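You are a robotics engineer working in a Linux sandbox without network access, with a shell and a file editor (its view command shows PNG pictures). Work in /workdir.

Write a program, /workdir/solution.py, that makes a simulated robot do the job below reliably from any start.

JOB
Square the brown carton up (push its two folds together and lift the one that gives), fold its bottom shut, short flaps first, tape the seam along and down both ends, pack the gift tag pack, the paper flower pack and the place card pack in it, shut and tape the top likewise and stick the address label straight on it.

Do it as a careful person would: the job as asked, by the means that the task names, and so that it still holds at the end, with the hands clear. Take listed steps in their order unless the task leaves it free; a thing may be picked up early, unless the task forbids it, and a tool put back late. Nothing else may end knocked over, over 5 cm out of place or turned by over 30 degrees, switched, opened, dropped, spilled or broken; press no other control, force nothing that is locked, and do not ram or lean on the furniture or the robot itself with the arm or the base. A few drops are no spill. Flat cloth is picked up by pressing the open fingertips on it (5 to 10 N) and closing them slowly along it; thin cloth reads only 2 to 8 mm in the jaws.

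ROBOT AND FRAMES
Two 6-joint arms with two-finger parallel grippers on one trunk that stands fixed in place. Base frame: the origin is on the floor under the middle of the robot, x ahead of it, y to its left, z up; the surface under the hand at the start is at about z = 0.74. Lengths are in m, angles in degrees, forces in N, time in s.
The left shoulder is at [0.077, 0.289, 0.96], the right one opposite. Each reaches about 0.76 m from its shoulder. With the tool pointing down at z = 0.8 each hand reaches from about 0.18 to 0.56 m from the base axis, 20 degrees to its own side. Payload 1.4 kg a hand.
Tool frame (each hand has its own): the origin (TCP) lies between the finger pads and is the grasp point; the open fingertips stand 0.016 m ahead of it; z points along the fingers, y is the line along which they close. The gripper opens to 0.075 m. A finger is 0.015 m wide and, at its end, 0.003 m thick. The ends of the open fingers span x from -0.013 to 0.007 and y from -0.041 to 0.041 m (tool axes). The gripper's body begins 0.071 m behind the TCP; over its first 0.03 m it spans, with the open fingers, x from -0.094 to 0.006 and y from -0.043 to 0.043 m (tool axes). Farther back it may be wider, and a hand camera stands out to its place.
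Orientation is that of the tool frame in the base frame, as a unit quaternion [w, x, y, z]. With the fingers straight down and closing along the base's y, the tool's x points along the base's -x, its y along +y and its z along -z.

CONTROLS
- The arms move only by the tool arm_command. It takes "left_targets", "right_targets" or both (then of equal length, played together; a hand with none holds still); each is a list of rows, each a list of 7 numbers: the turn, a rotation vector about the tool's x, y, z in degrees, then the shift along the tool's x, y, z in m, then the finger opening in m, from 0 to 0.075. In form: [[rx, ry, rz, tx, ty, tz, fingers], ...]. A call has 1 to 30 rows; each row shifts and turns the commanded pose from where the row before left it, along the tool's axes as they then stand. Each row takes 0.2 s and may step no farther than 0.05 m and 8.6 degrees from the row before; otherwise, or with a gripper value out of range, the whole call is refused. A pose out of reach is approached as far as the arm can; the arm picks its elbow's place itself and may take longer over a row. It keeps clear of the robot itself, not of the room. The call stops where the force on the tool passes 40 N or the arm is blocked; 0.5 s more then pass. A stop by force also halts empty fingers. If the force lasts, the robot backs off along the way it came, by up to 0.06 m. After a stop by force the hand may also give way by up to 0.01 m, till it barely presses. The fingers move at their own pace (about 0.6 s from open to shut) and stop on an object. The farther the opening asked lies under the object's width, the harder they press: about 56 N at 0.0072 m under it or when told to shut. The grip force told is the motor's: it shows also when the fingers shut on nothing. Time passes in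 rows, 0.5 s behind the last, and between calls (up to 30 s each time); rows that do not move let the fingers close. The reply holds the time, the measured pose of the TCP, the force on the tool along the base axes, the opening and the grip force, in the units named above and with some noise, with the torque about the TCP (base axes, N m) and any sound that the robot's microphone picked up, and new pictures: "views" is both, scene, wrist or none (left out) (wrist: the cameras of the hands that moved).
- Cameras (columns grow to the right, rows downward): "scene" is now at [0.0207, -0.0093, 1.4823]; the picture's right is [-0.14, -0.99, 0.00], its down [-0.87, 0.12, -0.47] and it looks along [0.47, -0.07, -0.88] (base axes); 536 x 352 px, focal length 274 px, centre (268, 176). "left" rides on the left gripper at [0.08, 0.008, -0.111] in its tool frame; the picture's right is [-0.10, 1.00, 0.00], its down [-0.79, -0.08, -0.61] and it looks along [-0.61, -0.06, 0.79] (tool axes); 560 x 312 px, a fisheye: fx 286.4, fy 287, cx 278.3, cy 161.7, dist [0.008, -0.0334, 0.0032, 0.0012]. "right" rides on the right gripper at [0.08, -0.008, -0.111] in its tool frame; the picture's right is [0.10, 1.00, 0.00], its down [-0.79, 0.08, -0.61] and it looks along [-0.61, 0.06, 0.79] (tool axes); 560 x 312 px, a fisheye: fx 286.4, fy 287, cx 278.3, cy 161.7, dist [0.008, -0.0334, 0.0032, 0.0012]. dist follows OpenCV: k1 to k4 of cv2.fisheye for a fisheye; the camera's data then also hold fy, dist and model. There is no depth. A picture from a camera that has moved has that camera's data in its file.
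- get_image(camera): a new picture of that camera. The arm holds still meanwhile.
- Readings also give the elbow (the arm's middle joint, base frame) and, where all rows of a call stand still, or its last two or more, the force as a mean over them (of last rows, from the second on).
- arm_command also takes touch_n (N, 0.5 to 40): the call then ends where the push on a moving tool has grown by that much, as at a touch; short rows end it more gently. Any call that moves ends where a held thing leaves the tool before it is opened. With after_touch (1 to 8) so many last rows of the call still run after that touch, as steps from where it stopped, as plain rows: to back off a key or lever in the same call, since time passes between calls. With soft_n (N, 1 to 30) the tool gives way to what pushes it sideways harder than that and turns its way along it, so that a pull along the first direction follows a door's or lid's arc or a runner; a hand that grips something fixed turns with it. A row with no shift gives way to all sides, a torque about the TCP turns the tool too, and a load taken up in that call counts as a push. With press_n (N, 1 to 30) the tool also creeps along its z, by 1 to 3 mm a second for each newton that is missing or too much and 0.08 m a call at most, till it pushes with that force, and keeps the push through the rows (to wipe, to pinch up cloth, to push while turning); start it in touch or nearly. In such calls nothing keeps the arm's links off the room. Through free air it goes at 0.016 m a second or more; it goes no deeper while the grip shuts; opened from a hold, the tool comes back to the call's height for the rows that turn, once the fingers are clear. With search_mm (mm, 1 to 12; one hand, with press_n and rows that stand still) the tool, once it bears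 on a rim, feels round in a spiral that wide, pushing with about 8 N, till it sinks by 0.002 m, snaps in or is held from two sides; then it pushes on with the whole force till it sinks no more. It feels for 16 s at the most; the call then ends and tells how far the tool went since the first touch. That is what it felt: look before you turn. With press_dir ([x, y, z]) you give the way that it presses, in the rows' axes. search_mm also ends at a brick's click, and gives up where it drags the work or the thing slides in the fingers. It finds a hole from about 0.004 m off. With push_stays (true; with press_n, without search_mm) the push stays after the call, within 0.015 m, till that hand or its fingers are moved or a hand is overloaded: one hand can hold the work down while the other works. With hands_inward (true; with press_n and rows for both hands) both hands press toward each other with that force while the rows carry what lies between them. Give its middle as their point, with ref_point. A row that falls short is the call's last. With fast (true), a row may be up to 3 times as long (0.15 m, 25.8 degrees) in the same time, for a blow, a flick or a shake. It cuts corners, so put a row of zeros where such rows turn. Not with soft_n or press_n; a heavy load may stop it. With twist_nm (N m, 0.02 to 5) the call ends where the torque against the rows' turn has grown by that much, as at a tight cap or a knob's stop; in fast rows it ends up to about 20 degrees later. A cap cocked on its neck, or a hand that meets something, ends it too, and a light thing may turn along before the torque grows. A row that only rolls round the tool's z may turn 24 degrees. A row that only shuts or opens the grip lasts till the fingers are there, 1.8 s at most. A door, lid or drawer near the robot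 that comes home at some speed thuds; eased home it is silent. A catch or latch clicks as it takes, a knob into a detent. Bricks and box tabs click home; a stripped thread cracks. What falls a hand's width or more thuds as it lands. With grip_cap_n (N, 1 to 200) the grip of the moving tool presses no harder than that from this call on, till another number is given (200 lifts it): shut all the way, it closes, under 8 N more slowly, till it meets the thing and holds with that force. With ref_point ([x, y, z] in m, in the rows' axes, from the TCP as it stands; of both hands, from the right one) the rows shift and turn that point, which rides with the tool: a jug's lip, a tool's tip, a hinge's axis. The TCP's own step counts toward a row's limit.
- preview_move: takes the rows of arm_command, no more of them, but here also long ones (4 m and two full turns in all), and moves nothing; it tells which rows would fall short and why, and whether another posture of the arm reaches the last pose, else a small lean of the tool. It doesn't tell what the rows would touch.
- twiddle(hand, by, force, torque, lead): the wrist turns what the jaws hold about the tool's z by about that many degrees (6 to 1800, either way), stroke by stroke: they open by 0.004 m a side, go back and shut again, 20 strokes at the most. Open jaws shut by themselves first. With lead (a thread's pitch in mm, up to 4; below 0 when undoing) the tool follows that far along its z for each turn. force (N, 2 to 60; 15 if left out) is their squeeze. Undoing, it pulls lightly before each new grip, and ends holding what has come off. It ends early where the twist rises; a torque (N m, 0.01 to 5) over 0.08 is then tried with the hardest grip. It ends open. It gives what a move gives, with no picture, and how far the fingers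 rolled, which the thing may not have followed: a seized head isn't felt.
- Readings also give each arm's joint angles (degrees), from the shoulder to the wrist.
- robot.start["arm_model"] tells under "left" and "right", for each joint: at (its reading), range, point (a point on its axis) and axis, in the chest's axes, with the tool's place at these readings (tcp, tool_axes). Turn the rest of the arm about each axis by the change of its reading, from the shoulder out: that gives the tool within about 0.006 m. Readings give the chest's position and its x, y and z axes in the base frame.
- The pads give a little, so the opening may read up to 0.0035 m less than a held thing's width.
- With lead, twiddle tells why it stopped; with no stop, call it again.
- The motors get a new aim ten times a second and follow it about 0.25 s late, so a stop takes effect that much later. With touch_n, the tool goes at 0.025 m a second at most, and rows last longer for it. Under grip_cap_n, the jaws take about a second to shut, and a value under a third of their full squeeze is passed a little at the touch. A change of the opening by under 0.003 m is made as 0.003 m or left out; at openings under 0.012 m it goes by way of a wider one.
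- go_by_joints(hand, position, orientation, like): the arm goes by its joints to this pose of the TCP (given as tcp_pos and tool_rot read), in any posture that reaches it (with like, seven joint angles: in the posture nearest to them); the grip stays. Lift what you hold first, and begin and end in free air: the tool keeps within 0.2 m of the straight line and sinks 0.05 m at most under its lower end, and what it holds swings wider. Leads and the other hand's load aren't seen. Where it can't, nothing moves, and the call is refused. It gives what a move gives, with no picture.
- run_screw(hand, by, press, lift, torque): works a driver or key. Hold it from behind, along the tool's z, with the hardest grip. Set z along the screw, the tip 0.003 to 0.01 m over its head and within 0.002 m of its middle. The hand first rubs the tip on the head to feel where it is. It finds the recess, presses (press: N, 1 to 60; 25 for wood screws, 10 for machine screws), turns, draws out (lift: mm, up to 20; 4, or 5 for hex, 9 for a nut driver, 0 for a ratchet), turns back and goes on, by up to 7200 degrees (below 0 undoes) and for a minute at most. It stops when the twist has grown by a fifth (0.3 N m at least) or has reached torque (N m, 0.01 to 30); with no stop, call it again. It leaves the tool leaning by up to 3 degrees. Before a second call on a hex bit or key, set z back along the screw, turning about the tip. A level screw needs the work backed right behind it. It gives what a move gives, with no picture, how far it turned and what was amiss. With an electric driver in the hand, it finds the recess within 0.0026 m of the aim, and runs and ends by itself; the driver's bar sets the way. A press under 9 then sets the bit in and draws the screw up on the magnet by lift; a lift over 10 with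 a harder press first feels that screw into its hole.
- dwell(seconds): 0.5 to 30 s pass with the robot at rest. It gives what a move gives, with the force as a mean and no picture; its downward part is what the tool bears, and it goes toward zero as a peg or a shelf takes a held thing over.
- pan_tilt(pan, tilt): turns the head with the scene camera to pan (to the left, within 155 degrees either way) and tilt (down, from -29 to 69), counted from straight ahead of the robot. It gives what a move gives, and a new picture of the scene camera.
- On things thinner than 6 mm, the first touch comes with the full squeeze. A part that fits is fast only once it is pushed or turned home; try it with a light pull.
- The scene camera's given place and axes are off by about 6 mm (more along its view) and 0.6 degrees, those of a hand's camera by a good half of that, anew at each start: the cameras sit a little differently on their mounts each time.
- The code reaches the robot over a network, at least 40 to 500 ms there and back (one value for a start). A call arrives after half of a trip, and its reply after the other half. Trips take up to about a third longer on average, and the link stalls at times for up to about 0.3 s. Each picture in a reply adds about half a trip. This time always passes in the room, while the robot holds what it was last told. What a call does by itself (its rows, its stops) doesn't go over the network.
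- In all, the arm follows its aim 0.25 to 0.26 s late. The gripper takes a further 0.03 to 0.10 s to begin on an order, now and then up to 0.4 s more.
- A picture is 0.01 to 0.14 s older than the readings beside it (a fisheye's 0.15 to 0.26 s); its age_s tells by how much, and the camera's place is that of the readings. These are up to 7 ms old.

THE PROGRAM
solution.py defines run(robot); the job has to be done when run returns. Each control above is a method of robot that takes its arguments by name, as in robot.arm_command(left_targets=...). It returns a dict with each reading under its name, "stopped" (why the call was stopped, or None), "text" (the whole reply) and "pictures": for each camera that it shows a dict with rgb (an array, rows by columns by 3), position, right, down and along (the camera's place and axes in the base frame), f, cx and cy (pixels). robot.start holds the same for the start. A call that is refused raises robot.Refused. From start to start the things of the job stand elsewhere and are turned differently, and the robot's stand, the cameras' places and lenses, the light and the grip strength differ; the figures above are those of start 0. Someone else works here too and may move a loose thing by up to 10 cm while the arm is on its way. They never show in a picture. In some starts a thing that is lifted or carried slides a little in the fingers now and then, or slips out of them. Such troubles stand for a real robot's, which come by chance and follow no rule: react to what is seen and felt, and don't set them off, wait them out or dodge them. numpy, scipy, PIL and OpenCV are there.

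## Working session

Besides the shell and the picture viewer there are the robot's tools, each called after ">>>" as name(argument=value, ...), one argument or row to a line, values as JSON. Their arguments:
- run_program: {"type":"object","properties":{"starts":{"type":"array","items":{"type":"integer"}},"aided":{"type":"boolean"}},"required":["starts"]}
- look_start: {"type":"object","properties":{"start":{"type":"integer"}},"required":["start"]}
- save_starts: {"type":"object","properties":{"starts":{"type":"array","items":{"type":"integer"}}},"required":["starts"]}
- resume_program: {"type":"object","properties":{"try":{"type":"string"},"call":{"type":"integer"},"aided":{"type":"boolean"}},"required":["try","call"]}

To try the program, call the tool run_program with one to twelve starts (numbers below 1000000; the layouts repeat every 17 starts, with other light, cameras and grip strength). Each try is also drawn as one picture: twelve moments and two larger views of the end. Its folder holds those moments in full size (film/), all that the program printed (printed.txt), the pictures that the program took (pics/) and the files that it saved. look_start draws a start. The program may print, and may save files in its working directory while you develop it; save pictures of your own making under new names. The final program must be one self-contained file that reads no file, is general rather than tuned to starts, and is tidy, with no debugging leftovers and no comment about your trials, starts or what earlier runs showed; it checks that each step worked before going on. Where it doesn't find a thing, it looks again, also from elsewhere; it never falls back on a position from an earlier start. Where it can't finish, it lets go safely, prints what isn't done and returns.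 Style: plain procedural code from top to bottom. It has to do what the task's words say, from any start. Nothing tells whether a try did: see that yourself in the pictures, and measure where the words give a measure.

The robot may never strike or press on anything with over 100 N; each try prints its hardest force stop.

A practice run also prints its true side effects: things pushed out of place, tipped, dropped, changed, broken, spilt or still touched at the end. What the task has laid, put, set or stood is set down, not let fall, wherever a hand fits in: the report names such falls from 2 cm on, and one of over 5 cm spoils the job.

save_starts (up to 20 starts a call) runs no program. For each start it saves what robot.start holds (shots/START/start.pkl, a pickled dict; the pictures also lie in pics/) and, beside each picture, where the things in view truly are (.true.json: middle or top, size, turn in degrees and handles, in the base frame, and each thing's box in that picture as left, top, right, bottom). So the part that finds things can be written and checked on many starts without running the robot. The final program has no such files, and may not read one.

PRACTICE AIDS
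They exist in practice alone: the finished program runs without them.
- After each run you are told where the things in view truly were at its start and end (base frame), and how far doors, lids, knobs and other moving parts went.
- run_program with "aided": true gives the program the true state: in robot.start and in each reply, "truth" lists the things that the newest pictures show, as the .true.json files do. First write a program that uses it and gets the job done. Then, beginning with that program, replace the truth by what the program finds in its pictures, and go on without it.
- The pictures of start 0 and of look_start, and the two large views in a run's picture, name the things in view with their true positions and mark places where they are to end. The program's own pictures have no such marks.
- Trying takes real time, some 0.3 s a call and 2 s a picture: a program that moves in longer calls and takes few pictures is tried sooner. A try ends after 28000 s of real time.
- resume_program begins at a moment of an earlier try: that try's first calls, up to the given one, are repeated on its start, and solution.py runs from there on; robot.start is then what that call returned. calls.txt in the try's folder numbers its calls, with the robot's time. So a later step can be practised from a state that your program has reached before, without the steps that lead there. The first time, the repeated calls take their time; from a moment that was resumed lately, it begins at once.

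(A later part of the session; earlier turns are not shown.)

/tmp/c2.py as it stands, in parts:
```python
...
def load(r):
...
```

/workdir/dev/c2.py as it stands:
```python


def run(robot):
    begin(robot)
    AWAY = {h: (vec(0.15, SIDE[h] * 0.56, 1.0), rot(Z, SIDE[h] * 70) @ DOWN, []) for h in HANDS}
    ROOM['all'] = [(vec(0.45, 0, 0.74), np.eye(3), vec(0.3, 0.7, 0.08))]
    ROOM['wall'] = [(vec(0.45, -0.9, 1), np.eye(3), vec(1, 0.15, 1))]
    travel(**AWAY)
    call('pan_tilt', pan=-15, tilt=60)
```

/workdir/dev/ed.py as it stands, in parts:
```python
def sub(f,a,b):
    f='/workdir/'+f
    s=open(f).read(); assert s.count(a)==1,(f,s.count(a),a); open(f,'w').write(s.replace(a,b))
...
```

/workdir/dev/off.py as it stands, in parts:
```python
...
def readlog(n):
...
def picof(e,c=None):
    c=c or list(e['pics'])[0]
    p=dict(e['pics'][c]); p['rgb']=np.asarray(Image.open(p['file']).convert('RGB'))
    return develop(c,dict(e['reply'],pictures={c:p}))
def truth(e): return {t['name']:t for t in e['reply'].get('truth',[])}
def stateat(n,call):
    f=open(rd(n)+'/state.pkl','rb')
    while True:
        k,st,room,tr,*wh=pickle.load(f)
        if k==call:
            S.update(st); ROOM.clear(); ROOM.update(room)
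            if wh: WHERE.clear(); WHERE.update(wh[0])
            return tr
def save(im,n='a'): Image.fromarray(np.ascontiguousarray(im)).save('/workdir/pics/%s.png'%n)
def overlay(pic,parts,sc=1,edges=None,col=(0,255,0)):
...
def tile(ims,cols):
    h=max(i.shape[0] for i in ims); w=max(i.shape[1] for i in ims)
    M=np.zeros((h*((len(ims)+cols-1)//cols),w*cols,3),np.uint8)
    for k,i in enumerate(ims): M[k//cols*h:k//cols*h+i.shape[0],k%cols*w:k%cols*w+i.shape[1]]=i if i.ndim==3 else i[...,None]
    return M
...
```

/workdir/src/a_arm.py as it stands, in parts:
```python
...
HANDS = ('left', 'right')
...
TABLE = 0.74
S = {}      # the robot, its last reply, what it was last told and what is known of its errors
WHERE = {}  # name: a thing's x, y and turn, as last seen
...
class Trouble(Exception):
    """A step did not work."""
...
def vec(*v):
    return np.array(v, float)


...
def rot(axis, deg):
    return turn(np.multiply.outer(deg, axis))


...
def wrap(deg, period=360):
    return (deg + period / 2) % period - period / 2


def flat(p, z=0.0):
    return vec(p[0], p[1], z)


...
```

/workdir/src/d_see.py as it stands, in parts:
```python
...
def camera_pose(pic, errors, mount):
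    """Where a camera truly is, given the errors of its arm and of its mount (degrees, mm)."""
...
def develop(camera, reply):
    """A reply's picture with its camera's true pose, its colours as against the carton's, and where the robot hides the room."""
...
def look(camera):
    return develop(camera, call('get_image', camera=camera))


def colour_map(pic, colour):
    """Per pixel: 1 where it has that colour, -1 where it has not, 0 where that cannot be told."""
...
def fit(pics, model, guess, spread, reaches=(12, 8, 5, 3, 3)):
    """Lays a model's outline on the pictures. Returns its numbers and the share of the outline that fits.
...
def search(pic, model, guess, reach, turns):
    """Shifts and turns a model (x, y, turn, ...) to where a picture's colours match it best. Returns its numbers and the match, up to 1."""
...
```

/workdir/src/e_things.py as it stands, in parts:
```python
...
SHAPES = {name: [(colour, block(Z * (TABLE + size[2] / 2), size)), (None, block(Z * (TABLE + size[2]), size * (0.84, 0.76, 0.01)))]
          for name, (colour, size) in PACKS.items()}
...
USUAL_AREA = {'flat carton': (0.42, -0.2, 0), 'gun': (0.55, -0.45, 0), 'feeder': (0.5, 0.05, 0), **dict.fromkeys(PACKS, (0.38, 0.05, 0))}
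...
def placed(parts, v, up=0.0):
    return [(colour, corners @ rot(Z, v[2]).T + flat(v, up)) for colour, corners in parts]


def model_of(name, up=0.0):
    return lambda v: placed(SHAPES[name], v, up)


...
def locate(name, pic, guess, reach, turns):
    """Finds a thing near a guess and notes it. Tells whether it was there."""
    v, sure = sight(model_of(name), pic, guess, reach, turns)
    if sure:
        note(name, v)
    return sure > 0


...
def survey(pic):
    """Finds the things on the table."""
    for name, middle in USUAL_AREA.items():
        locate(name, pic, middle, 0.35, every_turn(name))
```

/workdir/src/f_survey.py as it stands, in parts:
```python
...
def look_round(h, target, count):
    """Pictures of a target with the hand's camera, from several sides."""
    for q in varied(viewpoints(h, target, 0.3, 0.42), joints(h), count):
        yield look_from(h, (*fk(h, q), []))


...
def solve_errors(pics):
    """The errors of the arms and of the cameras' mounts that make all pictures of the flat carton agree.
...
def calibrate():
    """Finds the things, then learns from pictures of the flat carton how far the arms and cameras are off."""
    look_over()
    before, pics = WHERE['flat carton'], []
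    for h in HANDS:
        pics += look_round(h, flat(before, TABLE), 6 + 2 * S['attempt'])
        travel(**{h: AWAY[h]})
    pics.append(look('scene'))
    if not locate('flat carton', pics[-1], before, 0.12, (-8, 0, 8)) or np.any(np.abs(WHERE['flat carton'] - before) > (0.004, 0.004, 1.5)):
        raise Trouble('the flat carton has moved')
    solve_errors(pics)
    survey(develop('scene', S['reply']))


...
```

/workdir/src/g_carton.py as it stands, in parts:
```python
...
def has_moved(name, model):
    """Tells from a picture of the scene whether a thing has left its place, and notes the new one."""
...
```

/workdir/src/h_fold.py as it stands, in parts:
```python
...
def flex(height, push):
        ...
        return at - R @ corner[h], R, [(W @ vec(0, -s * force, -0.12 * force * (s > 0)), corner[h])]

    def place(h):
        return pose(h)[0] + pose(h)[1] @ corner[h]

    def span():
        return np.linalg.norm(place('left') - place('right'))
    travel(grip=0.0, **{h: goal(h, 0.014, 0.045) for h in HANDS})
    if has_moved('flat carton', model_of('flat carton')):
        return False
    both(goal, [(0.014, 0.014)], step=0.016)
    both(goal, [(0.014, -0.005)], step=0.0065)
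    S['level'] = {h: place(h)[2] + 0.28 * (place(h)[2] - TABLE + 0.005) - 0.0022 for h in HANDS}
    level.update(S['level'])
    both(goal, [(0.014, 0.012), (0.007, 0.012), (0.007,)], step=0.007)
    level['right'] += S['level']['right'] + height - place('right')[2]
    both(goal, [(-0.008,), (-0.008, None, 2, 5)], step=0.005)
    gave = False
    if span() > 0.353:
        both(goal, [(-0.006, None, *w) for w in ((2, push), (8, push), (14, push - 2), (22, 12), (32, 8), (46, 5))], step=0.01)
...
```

```bash
cd /workdir; cat src/j_pack.py; cat dev/y_dev.py dev/diag.py dev/common.py dev/z_dev.py dev/off.py
```

```text
# ---------------------------------------------------------------- packing

FLOOR = 0.008
# Per pack: its place across the carton, its turn, how far the hand leans away from the wall, and the height that it lies on.
# All of them stay near the middle, where the short flaps pass over them.
BERTHS = {'gift tag pack': (0.036, 90, 16, FLOOR), 'paper flower pack': (-0.025, 90, -6, FLOOR), 'place card pack': (-0.022, 0, 0, FLOOR + 0.034)}


def pack_goal(name, v, up=0.0):
    """The right hand's goal at a pack; v is where the pack lies, turned as the hand is."""
    return flat(v, TABLE + PACKS[name][1][2] - 0.003 + up), rot(Z, v[2]) @ DOWN, []


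def best_grip(name, v):
    """How well the right hand takes a pack at a place, and with which turn against it."""
    return max((ease('right', pack_goal(name, v + (0, 0, half), 0.012), 0.07, [name]), half) for half in (0, 180))


def slide(name):
    """Slides a pack under the left fingertips to where the right hand can take it."""
    def goal(v, up, force=NOTHING):
        return tip(flat(v, TABLE + PACKS[name][1][2] + up), R, force)

    def worth(to):
        corners = np.vstack([placed(SHAPES[name], start + (to - start) * t)[0][1] for t in np.linspace(0.2, 1, 9)])
        room = min(outside(corners, box).min() for other in ROOM if other != name for box in ROOM[other])
        return min(12, best_grip(name, to)[0]) + 400 * min(0, room - 0.012) - 15 * np.linalg.norm(to - start)

    def handiness(R):
        eases = [ease('left', tip(flat(v, z), R), opening, [name]) for v, z, opening in ((over, 0.85, 0.075), (start, 0.78, 0.02), (to, 0.78, 0.02))]
        return min(15, *eases) - 10 * abs(R[0, 2]) + 15 * R[1, 2]
    start = WHERE[name]
    over = start + X * max(0, 0.24 - start[0])
    to = max((vec(x, y, start[2]) for x in np.arange(max(0.26, S['table edge'] + 0.018), 0.47, 0.02) for y in np.arange(-0.08, 0.15, 0.02)), key=worth)
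    R = max((rot(X, -aside) @ rot(Y, -lean) @ rot(Z, heading) @ DOWN
             for aside in (0, 18, 35) for lean in range(-36, 25, 12) for heading in range(-180, 180, 30)), key=handiness)
    travel(right=AWAY['right'])
    if reach_over('left', name, goal(over, 0.075)):
        drag = 3 * unit(flat(to - WHERE[name]) + 1e-6 * X) - 11 * Z
        fingers('left', 0.02)
        go(left=[goal(WHERE[name], 0.012)], step=0.02)
        go(left=[goal(WHERE[name], 0), goal(WHERE[name], 0, -5 * Z), goal(WHERE[name], 0, -11 * Z)], step=0.007)
        go(left=[goal(WHERE[name] + (to - WHERE[name]) * 0.05, 0, drag), goal(to, 0, drag)], step=0.016)
        go(left=[goal(to, 0.003, flat(drag) / 2), goal(to, 0.05)], step=0.02)
        note(name, to)
    travel(left=AWAY['left'])


def holds_pack():
    return 0.04 < gap('right') < 0.064


def take_pack(name, half):
    """Tells whether the right hand has taken the pack up."""
    def goal(up):
        return pack_goal(name, WHERE[name] + (0, 0, half), up)
    travel(left=AWAY['left'])
    if not reach_over('right', name, goal(0.08)):
        return False
    go(right=[goal(0.035), goal(0.008), goal(0)], grip=0.072, step=0.02)
    fingers('right', 0.0, hold=4, squeeze=8)
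    if not holds_pack():
        fingers('right', 0.075)
    go(right=[goal(0.05)], step=0.02)
    if holds_pack():
        S['held']['right'] = name
        del ROOM[name]
    return holds_pack()


def set_back(name):
    """Sets the pack in the right hand down where it was taken from."""
    v = WHERE[name] + (0, 0, best_grip(name, WHERE[name])[1])
    travel(right=pack_goal(name, v, 0.05))
    go(right=[pack_goal(name, v, 0.01), pack_goal(name, v)], step=0.014)
    let_go('right', 0.072)
    note(name, WHERE[name])
    go(right=[pack_goal(name, v, 0.08)])


def in_berth(name, up, part=1.0, lean=1.0):
    """The right hand's goal at a pack's place in the carton, or with a part of its way from the middle and of its lean."""
    (rim, W), (x, heading, angle, level) = carton(), BERTHS[name]
    z = TABLE + level + (PACKS[name][1][2] - 0.003) * cos(angle * lean) + 0.028 * sin(abs(angle * lean)) + up
    return flat(rim + W @ X * x * (part if heading else 1), z), W @ rot(Y, -angle * lean) @ rot(Z, -heading) @ DOWN, []


def over_carton(name):
    (rim, W), (x, heading, _, _) = carton(), BERTHS[name]
    return flat(rim + W @ X * (0 if heading else x), TABLE + 0.173 + PACKS[name][1][2]), W @ rot(Y, -15) @ rot(Z, -heading) @ DOWN, []


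def put_in(name):
    """Sets the pack in the right hand down in the carton."""
    level = BERTHS[name][3]
    travel(right=over_carton(name))
    go(right=[in_berth(name, 0.075 - level, 0.3, 0.7), in_berth(name, 0.012)], step=0.025)
    go(right=[in_berth(name, 0)], step=0.008)
    print('set %.0f' % (1000 * (pose('right')[0] - in_berth(name, 0)[0])[2]), end=' ')  #dev
    if not holds_pack():
        raise Trouble('the %s has left the fingers' % name)
    del WHERE[name]
    let_go('right', 0.066)
    p, R, _ = in_berth(name, 0)
    go(right=[(p - 0.031 * R[:, 2], R, []), in_berth(name, 0.08 - level, 0.3, 0.7), over_carton(name)], step=0.025)


def in_carton(v):
    return outside(flat(v, 0.79), ROOM['carton'][0]) < 0


def find_slipped(name):
    """Looks for a pack that has left the fingers: in the carton, where it may stay, and then on the table."""
    v, sure = sight(model_of(name, BERTHS[name][3]), look_from('right', over_carton(name)), WHERE['carton'][:3], 0.08, every_turn(name))
    if not (sure and in_carton(v)):
        find_again(name)
        v = WHERE[name]
    if in_carton(v):
        del WHERE[name]
        ROOM.pop(name, None)


def pack(name):
    if name in WHERE and name not in ROOM:
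        find_slipped(name)
    for _ in range(8):
        if name not in WHERE:
            return
        well, half = best_grip(name, WHERE[name])
        if well < 2:
            slide(name)
        elif take_pack(name, half):
            put_in(name)
            packed(name)  #dev
    raise Trouble('the %s cannot be taken' % name)


# ---------------------------------------------------------------- the label

def pinching(heading, slope):
    """The left hand's axes when it holds the label by one end, and that points toward a heading."""
    return rot(Z, heading) @ rot(Y, slope) @ rot(Z, S['skew']) @ frame(X, Y)


def at_feeder(back, up=0.0):
    v = WHERE['feeder']
    return tip(flat(v, 0.815 + up) - rot(Z, v[2]) @ X * (0.068 + back), pinching(v[2], 30))


def white_share(pics, middle, axes, half):
    """How much of a level patch the pictures show white."""
    points = middle + (np.stack(np.meshgrid(*[np.linspace(-1, 1, 9)] * 2, [0]), -1).reshape(-1, 3) * (*half, 0)) @ axes.T
    return max(np.mean(sample(colour_map(pic, 'white'), project(pic, points)) > 0) for pic in pics)


def take_label():
    for _ in range(4):
        for S['skew'] in (0, -10, -20, -30):
            if leeway(ik('left', *at_feeder(0)[:2])) > 12:
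                break
        views = viewpoints('left', flat(WHERE['feeder'], 0.81), 0.2, 0.28, 40)
        view = views[np.linalg.norm(views - ik('left', *at_feeder(0.05, 0.03)[:2]), axis=1).argmin()]
        if reach_over('left', 'feeder', (*fk('left', view), [])):
            travel(grip=0.03, left=at_feeder(0.052, 0.03))
            go(left=[at_feeder(0)], step=0.015)
            fingers('left', 0.0)
            S['held']['left'] = 'label'
            go(left=[at_feeder(0.02, 0.01), at_feeder(0.05, 0.04)], step=0.01)
            go(left=[at_feeder(0.06, 0.09)], step=0.02)
            return
    raise Trouble('the label cannot be taken')


def label_back():
    travel(left=at_feeder(0.03, 0.05))
    go(left=[at_feeder(0, 0.02), at_feeder(0, 0.003)], step=0.01)
    let_go('left', 0.02)
    go(left=[at_feeder(0.052, 0.03)], step=0.015)


def label_shows():
    pics = watch()
    rim, W = carton()
    print('label %.2f' % white_share(pics, rim + W @ vec(-0.031, 0, 0.003), W, (0.022, 0.04)), end=' ')  #dev
    return white_share(pics, rim + W @ vec(-0.031, 0, 0.003), W, (0.022, 0.04)) > 0.4


def stick_label():
    """Lays the label on the near half of the top, its free end first, and presses it on."""
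    def holder(y, up):
        rim, W = carton()
        return tip(rim + W @ vec(-0.031, y, 0.004 + up), pinching(WHERE['carton'][2] - 90, 20))

    def presser(y, up, down=0.0):
        rim, W = carton()
        return tip(rim + W @ vec(-0.031, y, 0.004 + up), W @ rot(X, 8) @ rot(Z, -90) @ DOWN, -Z * down)

    def dabs(*places):
        go(right=[goal for y in places for goal in (presser(y, 0.008), presser(y, 0, 1), presser(y, 0, 6), presser(y, 0.008))], step=0.012)
    if not S['held']['left'] and not label_shows():
        take_label()
    approach(lambda h: presser(-0.1, 0.05), grip=0.036, hands=['right'])
    laying = S['held']['left']
    if laying:
        travel(left=holder(0.03, 0.075))
        feeder = rot(Z, WHERE['feeder'][2])
        if white_share([look('scene')], flat(WHERE['feeder'], 0.815) - feeder @ X * 0.022, feeder, (0.025, 0.02)) > 0.4:
            let_go('left', 0.03)
            raise Trouble('the label has stayed on the feeder')
        go(left=[holder(0.03, 0.032), holder(0.0335, 0.016), holder(0.035, 0.006)], step=0.008)
    go(right=[presser(-0.04, 0.025)], step=0.02)
    S['held']['left'] = None
    dabs(-0.04, -0.02)
    go(right=[presser(0, 0.008), presser(0, 0, 1), presser(0, 0, 6)], step=0.012)
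    if laying:
        fingers('left', 0.012)
        go(left=[holder(0.065, 0.006), holder(0.1, 0.03), holder(0.17, 0.06)], step=0.01)
    go(right=[presser(0, 0.008)], step=0.012)
    dabs(0.02, 0.04)
    go(right=[presser(0.02, 0.06)], step=0.02)
    if not label_shows():
        raise Trouble('the label does not show on the carton')



def heard(reply):
    return [w.strip() for line in reply['text'].split('\n') if line.startswith('heard:') for w in line[6:].split(',')]


VERBOSE = LOUD = False


def cmp_carton(tag):
    T = TRUTH; c = T['brown carton']; v = WHERE['carton']
    a = [t['now'] if 'back' not in n else 180 - t['now'] for n, t in T.items() if n.endswith('wall')]
    fl = ' '.join(sorted(['%s%s%.0f' % (n.split()[2][0], n.split()[3][0].upper(), t['now']) for n, t in T.items() if 'flap' in n], key=lambda s: s[1] + s[0]))
    if S['stance'] == 'lying':
        m = flat(c['centre']) + rot(Z, c['yaw']) @ X * 0.076 * cos(a[0]) * (len(v) > 8)
    else:
        m = flat(c['centre']) + rot(Z, c['yaw']) @ vec(0.076 * cos(a[0]), 0.077 if c['centre'][2] > 0.83 else -0.077, 0)
    print(tag, ((v[:2] - m[:2]) * 1000).round().astype(int), '%.0f sh%.0f' % (wrap(v[2] - c['yaw'] - 90, 180), a[0] - 90), (v[:3] * (100, 100, 1)).round().astype(int), *([v[4:].round().astype(int), fl] if VERBOSE else []))


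def cmp_thing(name):
    v = WHERE[name]
    if name == 'gun':
        t = TRUTH['blue tape gun']; m = flat(t['centre']) + rot(Z, t['yaw']) @ vec(0.141, -0.05, 0); d = wrap(v[2] - t['yaw'])
    elif name == 'flat carton':
        t = TRUTH['brown carton']; m = flat(t['centre']) - rot(Z, t['yaw'] + 90) @ Y * 0.075; d = wrap(v[2] - t['yaw'] - 90)
    elif name == 'feeder':
        t = TRUTH['address label']; m = flat(t['centre']) + rot(Z, t['yaw'] + 90) @ X * 0.033; d = wrap(v[2] - t['yaw'] - 90)
    else:
        t = TRUTH[name]; m = vec(*t['centre']); d = wrap(v[2] - t['yaw'], 180)
    print('#%d %s err %s %.1f' % (S['robot'].n, name[:6], ((v[:2] - m[:2]) * 1000).round().astype(int), d), np.round(S['seen'][1:], 2), v.round(3))


_watch, _reach_over, _has_moved, _ffc = watch, reach_over, has_moved, find_flat_carton


def watch(*a, **k):
    import sys
    try:
        return _watch(*a, **k)
    finally:
        if 'brown carton' in TRUTH and (LOUD or S['seen'][1] > 4 or S['seen'][2] < 0.42): cmp_carton('#%d %s %s' % (S['robot'].n, sys._getframe(1).f_code.co_name, S['seen'][1:]))


def reach_over(h, name, hover):
    r = _reach_over(h, name, hover)
    if TRUTH and (LOUD or not r): cmp_thing(name)
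    return r


def find_flat_carton():
    _ffc()
    if TRUTH and LOUD: cmp_thing('flat carton')


def has_moved(*a):
    r = _has_moved(*a)
    if r or S['seen'][1] < 0.3: print('has_moved', r, S['seen'])
    return r


def resync():
    S['told'] = {h: joints(h) for h in HANDS}
    S['aim'] = {h: (*pose(h), []) for h in HANDS}


def packs_now():
    rim, W = carton()
    print('#%d' % S['robot'].n, [(n[:2], ((vec(*t['centre']) - flat(rim, TABLE)) @ W * 1000).round().astype(int).tolist(), t['yaw'], t['tilt']) for n, t in TRUTH.items() if 'pack' in n], S['sounds'])
    S['sounds'].clear()


def trace(at):
    if LOUD: print(*(at * 1000).round().astype(int), ''.join(w[0] for w in S['sounds']), end='|')


def done(words):
    odd = sorted({w for w in S['sounds'] if w not in ('rip', 'snap', 'nothing')})
    S['sounds'].clear()
    print('#%d %s' % (S['robot'].n, words[:4]), *odd, end=' ')
    if 'carton' in WHERE and 'brown carton' in TRUTH and words[:4] in ('squa', 'stan', 'tipp'): cmp_carton('')
    elif words[:4] in ('pack', 'fold'): print()
    if 'label' in words and TRUTH: label_now('')


def troubled():
    import sys, traceback
    print('   at #%d t%.0f' % (S['robot'].n, S['reply']['t']), [(f.name, f.lineno) for f in traceback.extract_tb(sys.exc_info()[2]) if f.name not in ('insist', 'go', 'play', 'call', 'both')][:4])


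def packed(name):
    v, sure = sight(model_of(name, BERTHS[name][3]), look('right'), WHERE['carton'][:3], 0.08, every_turn(name))
    rim, W = carton()
    print('seen', ((flat(v) - flat(rim)) @ W * 1000).round()[:2], round(v[2]), S['seen'][1:], end=' ')
    if name in TRUTH:
        t = TRUTH[name]; print(((vec(*t['centre']) - flat(rim, TABLE)) @ W * 1000).round().astype(int).tolist(), t['yaw'], t['tilt'], end=' ')


def label_now(tag):
    t = TRUTH['address label']; rim, W = carton()
    print('#%d' % S['robot'].n, tag, ((vec(*t['centre']) - rim) @ W * 1000).round(), t['yaw'], t['tilt'], t['foot_top_z'], 'carton', TRUTH['brown carton']['yaw'], S['sounds'])
    S['sounds'].clear()


import pickle as _pk, base64 as _b64
np.set_printoptions(precision=4, suppress=True, linewidth=200)
TRUTH = {}


class Proxy:
    """Dev only: counts and logs calls, keeps the program's state before each of them."""

    def __init__(self, robot):
        self.r = robot
        self.start = robot.start
        self.n = RESUME_CALL
        TRUTH.update({t['name']: t for t in robot.start.get('truth', [])})

    def keep(self):
        st = {k: v for k, v in S.items() if k not in ('robot', 'reply')}
        with open('state.pkl', 'ab') as f:
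            _pk.dump((self.n, st, ROOM, TRUTH, WHERE), f)

    def __getattr__(self, name):
        f = getattr(self.r, name)
        if name == 'Refused':
            return f

        def call(**kw):
            self.keep()
            r = f(**kw)
            self.n += 1
            TRUTH.update({t['name']: t for t in r.get('truth', [])})
            import sys
            fr = sys._getframe(1); tags = []
            while fr:
                tags.append('%s:%d' % (fr.f_code.co_name, fr.f_lineno)); fr = fr.f_back
            with open('log.pkl', 'ab') as g:
                _pk.dump(dict(n=self.n, name=name, kw=kw, tags=tags, aim=dict(S.get('aim', {})), errors=dict(S.get('errors', {})), reply={k: v for k, v in r.items() if k != 'pictures'},
                              pics={c: {a: b for a, b in p.items() if a != 'rgb'} for c, p in r.get('pictures', {}).items()}), g)
            odd = [l for l in r['text'].split('\n') if not l.startswith(('t:', 'left_', 'right_', 'chest', 'head', 'left joints', 'right joints', 'pictures', 'stops so far', 'heard'))]
            if odd and name == 'arm_command' and not r['stopped']:
                print('  #%d' % self.n, [t for t in tags[:6] if t.split(':')[0] not in ('call', 'play', 'go', 'travel')][:2], ' | '.join(odd)[:150])
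            return r
        return call


_begin, _run = begin, run


def begin(robot):
    _begin(robot)
    if RESUME:
        st, room, tr, wh = _pk.loads(_b64.b64decode(RESUME))
        S.update(st); ROOM.update(room); WHERE.update(wh); TRUTH.update({**tr, **TRUTH})


def run(robot):
    p = Proxy(robot)
    try:
        _run(p)
    except Exception as e:
        import traceback
        print('EXC', repr(e)[:130], [(f.name, f.lineno) for f in traceback.extract_tb(e.__traceback__)][1:6])
    p.keep()

import json, glob, pickle, os, time
for _f in sorted(glob.glob('/workdir/src/?_*.py')): exec(compile(open(_f).read(),_f,'exec'))
from PIL import Image
np.set_printoptions(precision=4, suppress=True, linewidth=200)
def reset():
    S.clear(); ROOM.clear(); WHERE.clear()
    S.update(errors=dict.fromkeys(HANDS,AS_READ), held=dict.fromkeys(HANDS), guesses=[], colours={}, mount={c: np.zeros(6) for c in ('scene',)+HANDS}, grip=dict.fromkeys(HANDS,0.075), sounds=[])
reset()
def rd(n): return glob.glob('/workdir/runs/%s*'%n)[0]
def readlog(n):
    f=open(rd(n)+'/log.pkl','rb'); L=[]
    while True:
        try: L.append(pickle.load(f))
        except EOFError: break
    for a,b in zip(L,L[1:]): b['reply']={**{k:v for k,v in a['reply'].items() if k!='truth'},**b['reply']}
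    files={}
    for g in sorted(glob.glob(rd(n)+'/pics/*.png')):
        b=os.path.basename(g)
        if not b.startswith('000_'): files.setdefault(b[:-4].split('_')[1],[]).append(g)
    for c in files:
        E=[e for e in L if c in e['pics']]
        for e,g in zip(E[::-1],files[c][::-1]): e['pics'][c]['file']=g
    return L
def picof(e,c=None):
    c=c or list(e['pics'])[0]
    p=dict(e['pics'][c]); p['rgb']=np.asarray(Image.open(p['file']).convert('RGB'))
    return develop(c,dict(e['reply'],pictures={c:p}))
def truth(e): return {t['name']:t for t in e['reply'].get('truth',[])}
def stateat(n,call):
    f=open(rd(n)+'/state.pkl','rb')
    while True:
        k,st,room,tr,*wh=pickle.load(f)
        if k==call:
            S.update(st); ROOM.clear(); ROOM.update(room)
            if wh: WHERE.clear(); WHERE.update(wh[0])
            return tr
def save(im,n='a'): Image.fromarray(np.ascontiguousarray(im)).save('/workdir/pics/%s.png'%n)
def overlay(pic,parts,sc=1,edges=None,col=(0,255,0)):
    im=cv2.resize(pic['rgb'],None,fx=sc,fy=sc,interpolation=cv2.INTER_CUBIC).copy()
    t=np.linspace(0,1,9)[:,None]
    for _,c in parts:
        for a,b in rim_edges(pic,c):
            px=(np.clip(project(pic,c[a]*t+c[b]*(1-t)),-2000,2000)+0.5)*sc-0.5
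            cv2.polylines(im,[np.round(px*8).astype(np.int32)],False,col,1,cv2.LINE_AA,3)
    if edges is not None:
        for p in edges[2]: cv2.circle(im,tuple(np.round((p+0.5)*sc-0.5).astype(int).tolist()),1,(255,0,255),-1)
    return im
def tile(ims,cols):
    h=max(i.shape[0] for i in ims); w=max(i.shape[1] for i in ims)
    M=np.zeros((h*((len(ims)+cols-1)//cols),w*cols,3),np.uint8)
    for k,i in enumerate(ims): M[k//cols*h:k//cols*h+i.shape[0],k%cols*w:k%cols*w+i.shape[1]]=i if i.ndim==3 else i[...,None]
    return M
if os.path.exists('/workdir/pics/a.png'): os.remove('/workdir/pics/a.png')
if os.path.exists('/workdir/dev/lay.pkl'): LAY=pickle.load(open('/workdir/dev/lay.pkl','rb'))
def heard(reply):
    return [w.strip() for line in reply['text'].split('\n') if line.startswith('heard:') for w in line[6:].split(',')]
```

```bash
cd /workdir; cat runs/086_start5*/printed.txt; cat > /tmp/a5.py <<'E'
exec(open('/workdir/dev/off.py').read())
L=readlog('086_start5')
ims=[]
for e in L:
    if 'scene' in e['pics']:
        print(e['n'],e['name'],e['tags'][1:5])
E=[e for e in L if 'scene' in e['pics']]
for e in E[:4]:
    tr=stateat('086_start5',e['n'])
    print(e['n'],{k:v for k,v in WHERE.items()})
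    t=truth(e).get('brown carton')
    print(t and (flat(t['centre']) - rot(Z, t['yaw'] + 90) @ Y * 0.075, t['yaw']))
E
python3 /tmp/a5.py
```

```text
Trouble in finding the things: the flat carton has moved
   at #42 t72 [('calibrate', 871)]
Trouble in finding the things: the flat carton has moved
   at #98 t161 [('calibrate', 871)]
Trouble in finding the things: the flat carton has moved
   at #166 t259 [('calibrate', 871)]
Trouble in finding the things: the flat carton has moved
   at #246 t367 [('calibrate', 871)]
#250 taki Not done: finding the things; finding the packs; laying the tape gun ready; easing the creases; squaring the carton; standing it bottom up; folding the bottom shut; taping one half of the bottom; turning the carton round for the bottom; taping the other half of the bottom; tipping the carton over; standing it on its bottom; spreading the top flaps; packing the gift tag pack; packing the paper flower pack; packing the place card pack; looking the packed carton over; folding the top shut; taping one half of the top; turning the carton round for the top; taping the other half of the top; sticking the label on; putting the tape gun back.
2 pan_tilt ['turn_head:780', 'look_over:849', 'calibrate:864', 'insist:1934']
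42 get_image ['look:521', 'calibrate:869', 'insist:1934', 'run:1953']
47 pan_tilt ['turn_head:780', 'look_over:849', 'calibrate:864', 'insist:1934']
98 get_image ['look:521', 'calibrate:869', 'insist:1934', 'run:1953']
103 pan_tilt ['turn_head:780', 'look_over:849', 'calibrate:864', 'insist:1934']
166 get_image ['look:521', 'calibrate:869', 'insist:1934', 'run:1953']
171 pan_tilt ['turn_head:780', 'look_over:849', 'calibrate:864', 'insist:1934']
246 get_image ['look:521', 'calibrate:869', 'insist:1934', 'run:1953']
2 {'flat carton': array([ 0.4517, -0.1933, -0.6933]), 'gun': array([ 0.5838, -0.5991,  0.6195]), 'feeder': array([ 0.6076,  0.1598, 39.8081]), 'gift tag pack': array([  0.3417,   0.1038, -20.8113]), 'paper flower pack': array([ 0.3464,  0.2314, 46.3612]), 'place card pack': array([ 0.4632,  0.1268, 60.3069])}
None
42 {'flat carton': array([ 0.4529, -0.2034, -1.2117]), 'gun': array([ 0.5838, -0.5991,  0.6195]), 'feeder': array([ 0.6076,  0.1598, 39.8081]), 'gift tag pack': array([  0.3417,   0.1038, -20.8113]), 'paper flower pack': array([ 0.3464,  0.2314, 46.3612]), 'place card pack': array([ 0.4632,  0.1268, 60.3069])}
(array([ 0.456, -0.198,  0.   ]), -90.0)
47 {'flat carton': array([ 0.4517, -0.1932, -0.8112]), 'gun': array([ 0.5837, -0.5991,  0.5915]), 'feeder': array([ 0.6076,  0.1597, 39.7633]), 'gift tag pack': array([  0.3416,   0.1039, -20.6649]), 'paper flower pack': array([ 0.3463,  0.2316, 46.6625]), 'place card pack': array([ 0.4649,  0.1271, 63.9308])}
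(array([ 0.456, -0.198,  0.   ]), -90.0)
98 {'flat carton': array([ 0.4532, -0.2034, -1.2628]), 'gun': array([ 0.5837, -0.5991,  0.5915]), 'feeder': array([ 0.6076,  0.1597, 39.7633]), 'gift tag pack': array([  0.3416,   0.1039, -20.6649]), 'paper flower pack': array([ 0.3463,  0.2316, 46.6625]), 'place card pack': array([ 0.4649,  0.1271, 63.9308])}
(array([ 0.456, -0.198,  0.   ]), -90.0)
```

```bash
cd /workdir; cat > /tmp/a5.py <<'E'
exec(open('/workdir/dev/off.py').read())
L=readlog('086_start5')
E=[e for e in L if 'scene' in e['pics']]
ims=[]
for e in E[:2]:
    tr=stateat('086_start5',e['n'])
    pic=picof(e,'scene')
    ims.append(overlay(pic,model_of('flat carton')(WHERE['flat carton']),3)[250:850,500:1400])
    m=colour_map(pic,'brown'); ims.append(cv2.resize(((m+1)*127).astype(np.uint8),None,fx=3,fy=3,interpolation=cv2.INTER_NEAREST)[250:850,500:1400])
    for g in [(0.4517, -0.1933, -0.6933),(0.4529, -0.2034, -1.2117),(0.456,-0.198,0)]:
        print(e['n'],fit([pic],model_of('flat carton'),vec(*g),(0.01,0.01,6),(5,4,3,3)), fit([pic],model_of('flat carton'),vec(*g),(0.01,0.01,6),(8,5,4,3,3)))
    print(search(pic,model_of('flat carton'),vec(0.4517, -0.1933, -0.6933),0.12,(-8,0,8)))
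save(tile(ims,2))
E
python3 /tmp/a5.py
```

```text
2 (array([ 0.4512, -0.1931, -0.8224]), np.float64(0.6)) (array([ 0.4513, -0.1931, -0.7845]), np.float64(0.6))
2 (array([ 0.4524, -0.2037, -1.1636]), np.float64(0.5785714285714286)) (array([ 0.4519, -0.2035, -0.8713]), np.float64(0.5785714285714286))
2 (array([ 0.4516, -0.1934, -0.7219]), np.float64(0.6)) (array([ 0.4516, -0.1934, -0.7284]), np.float64(0.6))
(array([ 0.4547, -0.1993, -0.6933]), np.float32(0.8850134))
42 (array([ 0.4513, -0.1931, -0.8125]), np.float64(0.5928571428571429)) (array([ 0.4513, -0.1931, -0.7537]), np.float64(0.6))
42 (array([ 0.4529, -0.2038, -1.2985]), np.float64(0.5571428571428572)) (array([ 0.4528, -0.2038, -1.2708]), np.float64(0.5785714285714286))
42 (array([ 0.4519, -0.1933, -0.8177]), np.float64(0.5693430656934306)) (array([ 0.4517, -0.1934, -0.7394]), np.float64(0.5928571428571429))
(array([ 0.4547, -0.1993, -0.6933]), np.float32(0.8834147))
```

View /workdir/pics/a.png

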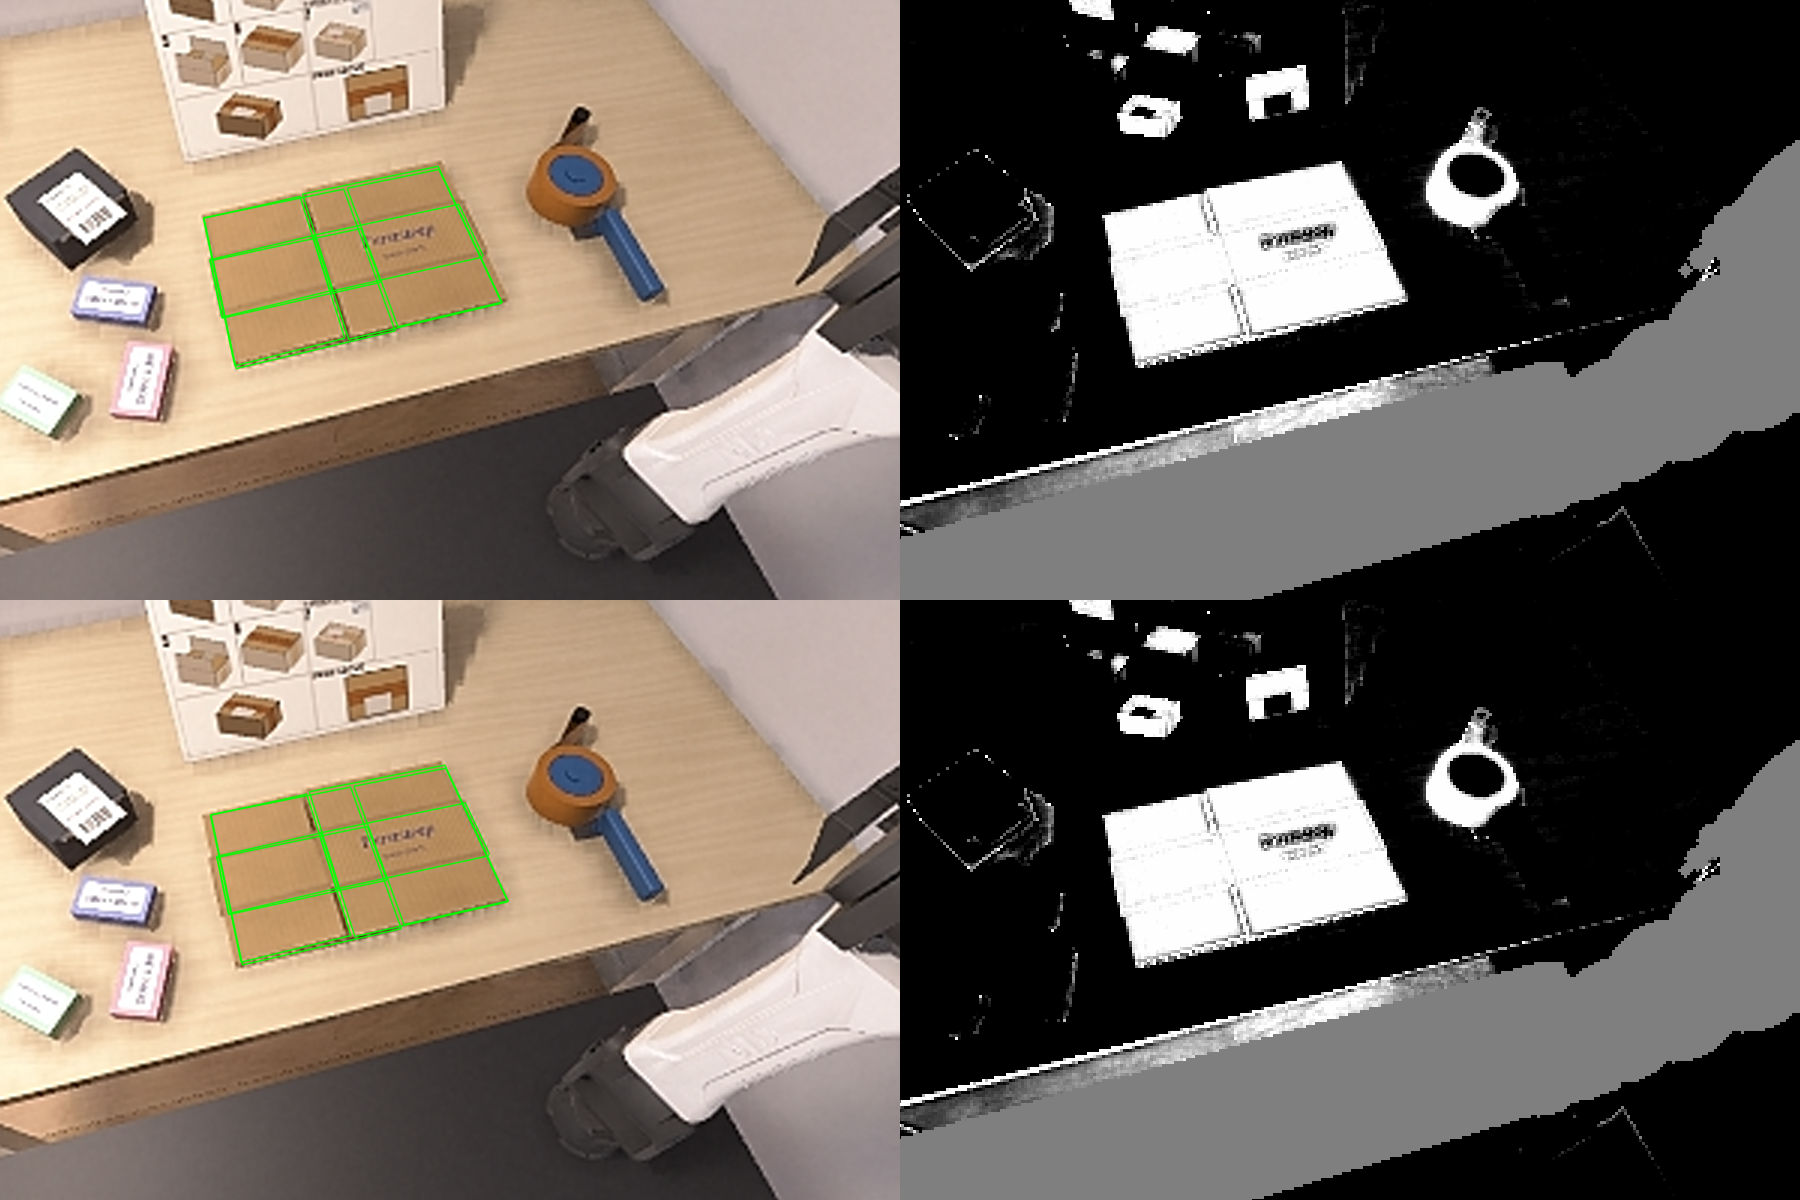

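```bash
cd /workdir; cat /tmp/c2.py; cat > /tmp/a6.py <<'E'
exec(open('/workdir/dev/off.py').read())
seen=set()
for d in sorted(glob.glob('/workdir/runs/0[78]*_start*')):
    try:
        f=open(d+'/state.pkl','rb')
    except Exception: continue
    k=d.split('start')[1]
    if k in seen: continue
    while True:
        try: n,st,*_=pickle.load(f)
        except EOFError: break
        if 'mount' in st and np.any(st['mount']['scene']):
            seen.add(k); print(os.path.basename(d),st['mount']['scene'].round(2),st.get('seen')); break
E
python3 /tmp/a6.py
```

```text
exec(open('/workdir/dev/off.py').read())
import sys
class Rb: pass
def load(r):
    L=readlog(r)
    def intag(e,*names): return any(t.split(':')[0] in names for t in e['tags'])
    hand=[e for e in L if e['pics'] and intag(e,'look_round') and not intag(e,'find_again')]
    last=hand[-1]['n']; sc=[e for e in L if 'scene' in e['pics'] and e['n']>last][0]
    first=[e for e in L if 'scene' in e['pics'] and e['n']<last][-1]['n']
    hand=[e for e in hand if e['n']>first]
    stateat(r,0); q0=dict(S['told']); tr=stateat(r,sc['n']-1)
    S['robot']=Rb(); st={}
    for h in HANDS:
        p,R=fk(h,q0[h],AS_READ); x,y,z,w=Rotation.from_matrix(R).as_quat(); st[h+'_tcp_pos']=p; st[h+'_tool_rot']=[w,x,y,z]
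    S['robot'].start=st
    pics=[picof(e) for e in hand+[sc]]
    t=tr['brown carton']; m=flat(t['centre'])-rot(Z,t['yaw']+90)@Y*0.075
    return L,pics,vec(m[0],m[1],wrap(t['yaw']+90)),q0,tr
if __name__=='__main__':
  out={}
  for d in sorted(glob.glob('/workdir/runs/07[6-9]*')+glob.glob('/workdir/runs/08*')):
    r=os.path.basename(d)
    try:
        L,pics,tv,q0,tr=load(r)
    except Exception as e: print(r,'skip',repr(e)[:60]); continue
    try: solve_errors(pics)
    except Trouble: print(r,'trouble'); continue
    cp=[{**p,**camera_pose(p,S['errors'],S['mount'][p['camera']])} for p in pics]
    edges=[carton_edges(p,WHERE['flat carton'],0.4) for p in cp]
    res=[np.median(np.abs(((project(p,pt@rot(Z,WHERE['flat carton'][2]).T+flat(WHERE['flat carton']))-px)*n).sum(1))) if len(pt) else -1 for p,(pt,n,px) in zip(cp,edges)]
    print(r,int(r.split('start')[1])%17,S['seen'][1:],((WHERE['flat carton']-tv)*(1000,1000,1)).round(1),np.round(res,1),flush=True)
    out[r]=dict(pics=[{k:v for k,v in p.items() if k not in('rgb','warm','green','light','free','maps')} for p in pics],edges=edges,tv=tv,q0=q0,errors=dict(S['errors']),mount=dict(S['mount']),v=WHERE['flat carton'])
  pickle.dump(out,open('/tmp/cal.pkl','wb'))
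070_start0 [ 0.05 -0.3   0.   -0.56 -0.14  0.59] ('place card pack', 0.62, np.float64(0.77))
070_start10 [-0.07  0.16  0.01  0.32  0.12  0.01] ('place card pack', 0.56, np.float64(0.65))
070_start3 [-0.13  0.4  -0.    0.82  0.26 -0.25] ('place card pack', 0.54, np.float64(0.5))
070_start9 [-0.61  0.46  0.03  0.89  1.16  0.33] ('place card pack', 0.64, np.float64(0.75))
076_start15 [-0.28 -0.06  0.01 -0.13  0.61  0.54] ('place card pack', 0.7, np.float64(1.0))
077_start35 [ 0.13 -0.08  0.01 -0.16 -0.3   0.48] ('place card pack', 0.59, np.float64(0.77))
077_start36 [-0.2   0.25 -0.    0.53  0.38  0.21] ('place card pack', 0.54, np.float64(0.5))
077_start38 [-0.72  0.33  0.02  0.73  1.39  0.6 ] ('place card pack', 0.6, np.float64(0.65))
077_start39 [ 0.1   0.01 -0.    0.01 -0.22 -0.16] ('place card pack', 0.59, np.float64(0.45))
077_start40 [-0.25 -0.11  0.   -0.2   0.46  0.11] ('place card pack', 0.58, np.float64(0.54))
077_start41 [ 0.08 -0.14 -0.01 -0.25 -0.22  0.34] ('place card pack', 0.6, np.float64(0.7))
078_start1 [-0.16  0.17 -0.    0.36  0.25  1.08] ('thing', 0.63, np.float64(0.68))
078_start2 [-0.64 -0.04  0.02 -0.09  1.34 -0.3 ] ('thing', 0.52, np.float64(0.4))
078_start23 [-0.13  0.11  0.    0.21  0.25 -0.15] ('thing', 0.55, np.float64(0.5))
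079_start6 [-0.32  0.05  0.02  0.12  0.6   0.23] ('thing', 0.54, np.float64(0.55))
082_start20 [-0.22  0.15  0.01  0.35  0.41  0.22] ('thing', 0.57, np.float64(0.5))
082_start8 [-0.32 -0.12  0.02 -0.21  0.68  0.3 ] ('thing', 0.6, np.float64(0.55))
084_start13 [ 0.41 -0.15 -0.   -0.28 -0.88  0.41] ('thing', 0.35, np.float64(0.4))
086_start12 [-0.37 -0.47  0.01 -0.94  0.74  0.11] ('thing', 0.57, np.float64(0.35))
086_start14 [-0.03  0.34 -0.    0.65  0.08 -0.24] ('thing', 0.58, np.float64(0.55))
086_start32 [-0.08 -0.27  0.01 -0.55  0.18  0.07] ('thing', 0.66, np.float64(1.0))
```

```bash
cd /workdir; cat > /tmp/a7.py <<'E'
exec(open('/workdir/dev/off.py').read())
for r in ['086_start5','086_start12','086_start14','086_start32','086_start1_','086_start2_','086_start9','086_start10','084_start13','084_start8','084_start23','084_start15']:
    r=r.rstrip('_'); 
    r=[os.path.basename(d) for d in glob.glob('/workdir/runs/'+r+'*') if os.path.basename(d)==r][0]
    _rd=rd
    def rd(n): return '/workdir/runs/'+n
    L=readlog(r)
    e=[e for e in L if 'scene' in e['pics']][0]
    stateat(r,e['n']); pic=picof(e,'scene')
    def model(v):
        return placed([(colour, (c - Z * TABLE)*(v[3],v[4],1) + Z*TABLE) for colour, c in SHAPES['flat carton']], v)
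    v,share=fit([pic],model,np.r_[WHERE['flat carton'],1,1],(0.02,0.02,4,0.05,0.05),(12,8,5,3,3))
    print(r,v,round(share,2),pic['f'],np.round(pic['at'],3))
E
python3 /tmp/a7.py
```

```text
086_start5 [ 0.455  -0.1983 -0.3636  1.0295  1.0278] 0.92 205.9 [ 0.021 -0.018  1.484]
086_start12 [ 0.4546 -0.3135  9.2993  0.9995  0.999 ] 0.83 246.6 [ 0.022 -0.018  1.483]
086_start14 [ 0.473  -0.2512 11.9934  1.002   0.9911] 0.99 221.0 [ 0.021 -0.018  1.485]
086_start32 [ 0.3165 -0.1331 -0.2574  0.9997  1.0012] 0.9 222.0 [ 0.021 -0.018  1.485]
086_start1 [ 0.4246 -0.1273 -0.1108  1.0213  1.0176] 0.84 244.7 [ 0.021 -0.018  1.484]
086_start2 [ 0.4053 -0.2117 -3.3669  1.0095  1.0005] 0.95 204.6 [ 0.021 -0.018  1.484]
086_start9 [  0.483   -0.2554 -27.6315   1.0226   1.0149] 0.81 269.0 [ 0.021 -0.018  1.484]
086_start10 [ 0.472  -0.3426 11.3647  1.0037  0.9993] 0.9 214.0 [ 0.021 -0.018  1.484]
084_start13 [ 0.5159 -0.1367 12.6289  1.0049  1.0043] 0.84 233.5 [ 0.021 -0.018  1.484]
084_start8 [ 0.3125 -0.2247  3.2033  0.9999  1.0102] 0.97 205.2 [ 0.021 -0.018  1.484]
084_start23 [ 0.4481 -0.2806  5.4359  1.001   0.9946] 0.9 248.0 [ 0.021 -0.018  1.484]
084_start15 [ 0.3246 -0.1263  0.1175  0.9994  1.0087] 0.74 269.4 [ 0.021 -0.018  1.484]
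```

```bash
cd /workdir; cat dev/ed.py; python3 - <<'E'
exec(open('dev/ed.py').read())
sub('src/f_survey.py',"""    pics.append(look('scene'))
    if not locate('flat carton', pics[-1], before, 0.12, (-8, 0, 8)) or np.any(np.abs(WHERE['flat carton'] - before) > (0.004, 0.004, 1.5)):
        raise Trouble('the flat carton has moved')
    solve_errors(pics)
""","""    if has_moved('flat carton', model_of('flat carton')):
        raise Trouble('the flat carton has moved')
    solve_errors(pics + [develop('scene', S['reply'])])
""")
sub('src/f_survey.py',"""    before, pics = WHERE['flat carton'], []
    for h in HANDS:
        pics += look_round(h, flat(before, TABLE), 6 + 2 * S['attempt'])""","""    pics = []
    for h in HANDS:
        pics += look_round(h, flat(WHERE['flat carton'], TABLE), 6 + 2 * S['attempt'])""")
E
cat > /tmp/c3.py <<'E'
exec(open('/tmp/c2.py').read().split("if __name__")[0])
def rd(n): return '/workdir/runs/'+n
def errs(tr):
    o=[]
    for name in USUAL_AREA:
        if name not in WHERE: o.append('--'); continue
        v=WHERE[name]
        try:
            if name == 'gun':
                t = tr['blue tape gun']; m = flat(t['centre']) + rot(Z, t['yaw']) @ vec(0.141, -0.05, 0); d = wrap(v[2] - t['yaw'])
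            elif name == 'flat carton':
                t = tr['brown carton']; m = flat(t['centre']) - rot(Z, t['yaw'] + 90) @ Y * 0.075; d = wrap(v[2] - t['yaw'] - 90)
            elif name == 'feeder':
                t = tr['address label']; m = flat(t['centre']) + rot(Z, t['yaw'] + 90) @ X * 0.033; d = wrap(v[2] - t['yaw'] - 90)
            else:
                t = tr[name]; m = vec(*t['centre']); d = wrap(v[2] - t['yaw'], 180)
        except KeyError: o.append('?'); continue
        o.append('%s %3.0f %3.0f %4.1f|'%(name[:2],*((v[:2]-m[:2])*1000),d))
    return ' '.join(o)
for r in sys.argv[1:]:
    L,pics,tv,q0,tr=load(r)
    solve_errors(pics); seen=S['seen']
    sc=pics[-1]; sc.update(camera_pose(sc,S['errors'],S['mount']['scene']))
    survey(sc)
    print(r,seen[1:],S['mount']['scene'].round(1),errs(tr),flush=True)
E
R="086_start5 086_start12 086_start14 086_start1 086_start2 086_start9 084_start13 084_start8"
time python3 /tmp/c3.py $R
```

```text
def sub(f,a,b):
    f='/workdir/'+f
    s=open(f).read(); assert s.count(a)==1,(f,s.count(a),a); open(f,'w').write(s.replace(a,b))
def redef(f,name,new):
    """replace top-level def name by new text"""
    import re
    f='/workdir/'+f; s=open(f).read()
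    m=re.search(r'^def %s\(.*?(?=^\S|\Z)'%name,s,re.S|re.M); assert m,name
    m=re.compile(r'^def %s\(.*?\n(?=\n\n\S|\Z)'%name,re.S|re.M).search(s); assert m,name
    open(f,'w').write(s[:m.start()]+new.strip('\n')+'\n'+s[m.end():])
086_start5 (12, 12, 0.54) [ 0.  -0.  -0.   0.  -0.2  1. ] fl  -3   5 -0.9| gu   6  -3  2.5| fe   5   9  1.8| gi  -0   8 -0.3| pa   3  16  1.7| pl   8  10 -1.4|
086_start12 (6, 6, 0.61) [-0.4 -0.5  0.  -0.9  0.7  0.1] fl   3  -0  0.8| gu   9  14  0.7| fe  -4   1 11.5| gi   6  -4  0.1| pa   7  -4  0.6| pl   5  -8  1.6|
086_start14 (6, 6, 0.53) [-0.   0.3 -0.   0.7  0.1 -0.2] fl   3   2 -0.2| gu   9  10 -0.6| fe   3  -1 -1.4| gi   7  -1  2.1| pa   9   2 -0.8| pl  11   2  3.8|
086_start1 (6, 6, 0.59) [-0.2  0.1  0.   0.3  0.3  1.1] fl   4  -2 -0.6| gu  10  -6 -0.9| fe   5  -0 -1.4| gi   6   1 -1.2| pa   6   3  0.9| pl   6  -0 -0.9|
086_start2 (6, 6, 0.54) [-0.6 -0.   0.  -0.1  1.3 -0.3] fl   3  -1  0.7| gu  19   9  3.8| fe  -0  -1 -11.9| gi   3  -4  2.4| pa   4  -2 -0.6| pl   6   0  6.2|
086_start9 (6, 6, 0.5) [-0.6  0.5  0.   1.   1.1  0.3] fl   5  -1  0.1| gu   8   6 -0.5| fe   3   1  3.1| gi   8   1  0.4| pa   9   2 -2.0| pl  13  -1 -1.5|
084_start13 (6, 6, 0.47) [ 0.4 -0.1 -0.  -0.3 -0.9  0.4] fl  -4  -5 -0.7| gu   5  -0  3.0| fe  -1  -3  0.5| gi  -0  -4 -2.8| pa   4   3 -0.7| pl   8   4 -3.9|
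084_start8 (6, 6, 0.51) [-0.3 -0.1  0.  -0.2  0.7  0.3] fl  -1  -6 -0.8| gu   1  -9 -2.4| fe   0  -6  5.3| gi   4  -4 -0.7| pa   4  -2 -2.1| pl   7  -3  2.9|
real	0m44.625s
user	0m51.102s
sys	0m0.239s
```

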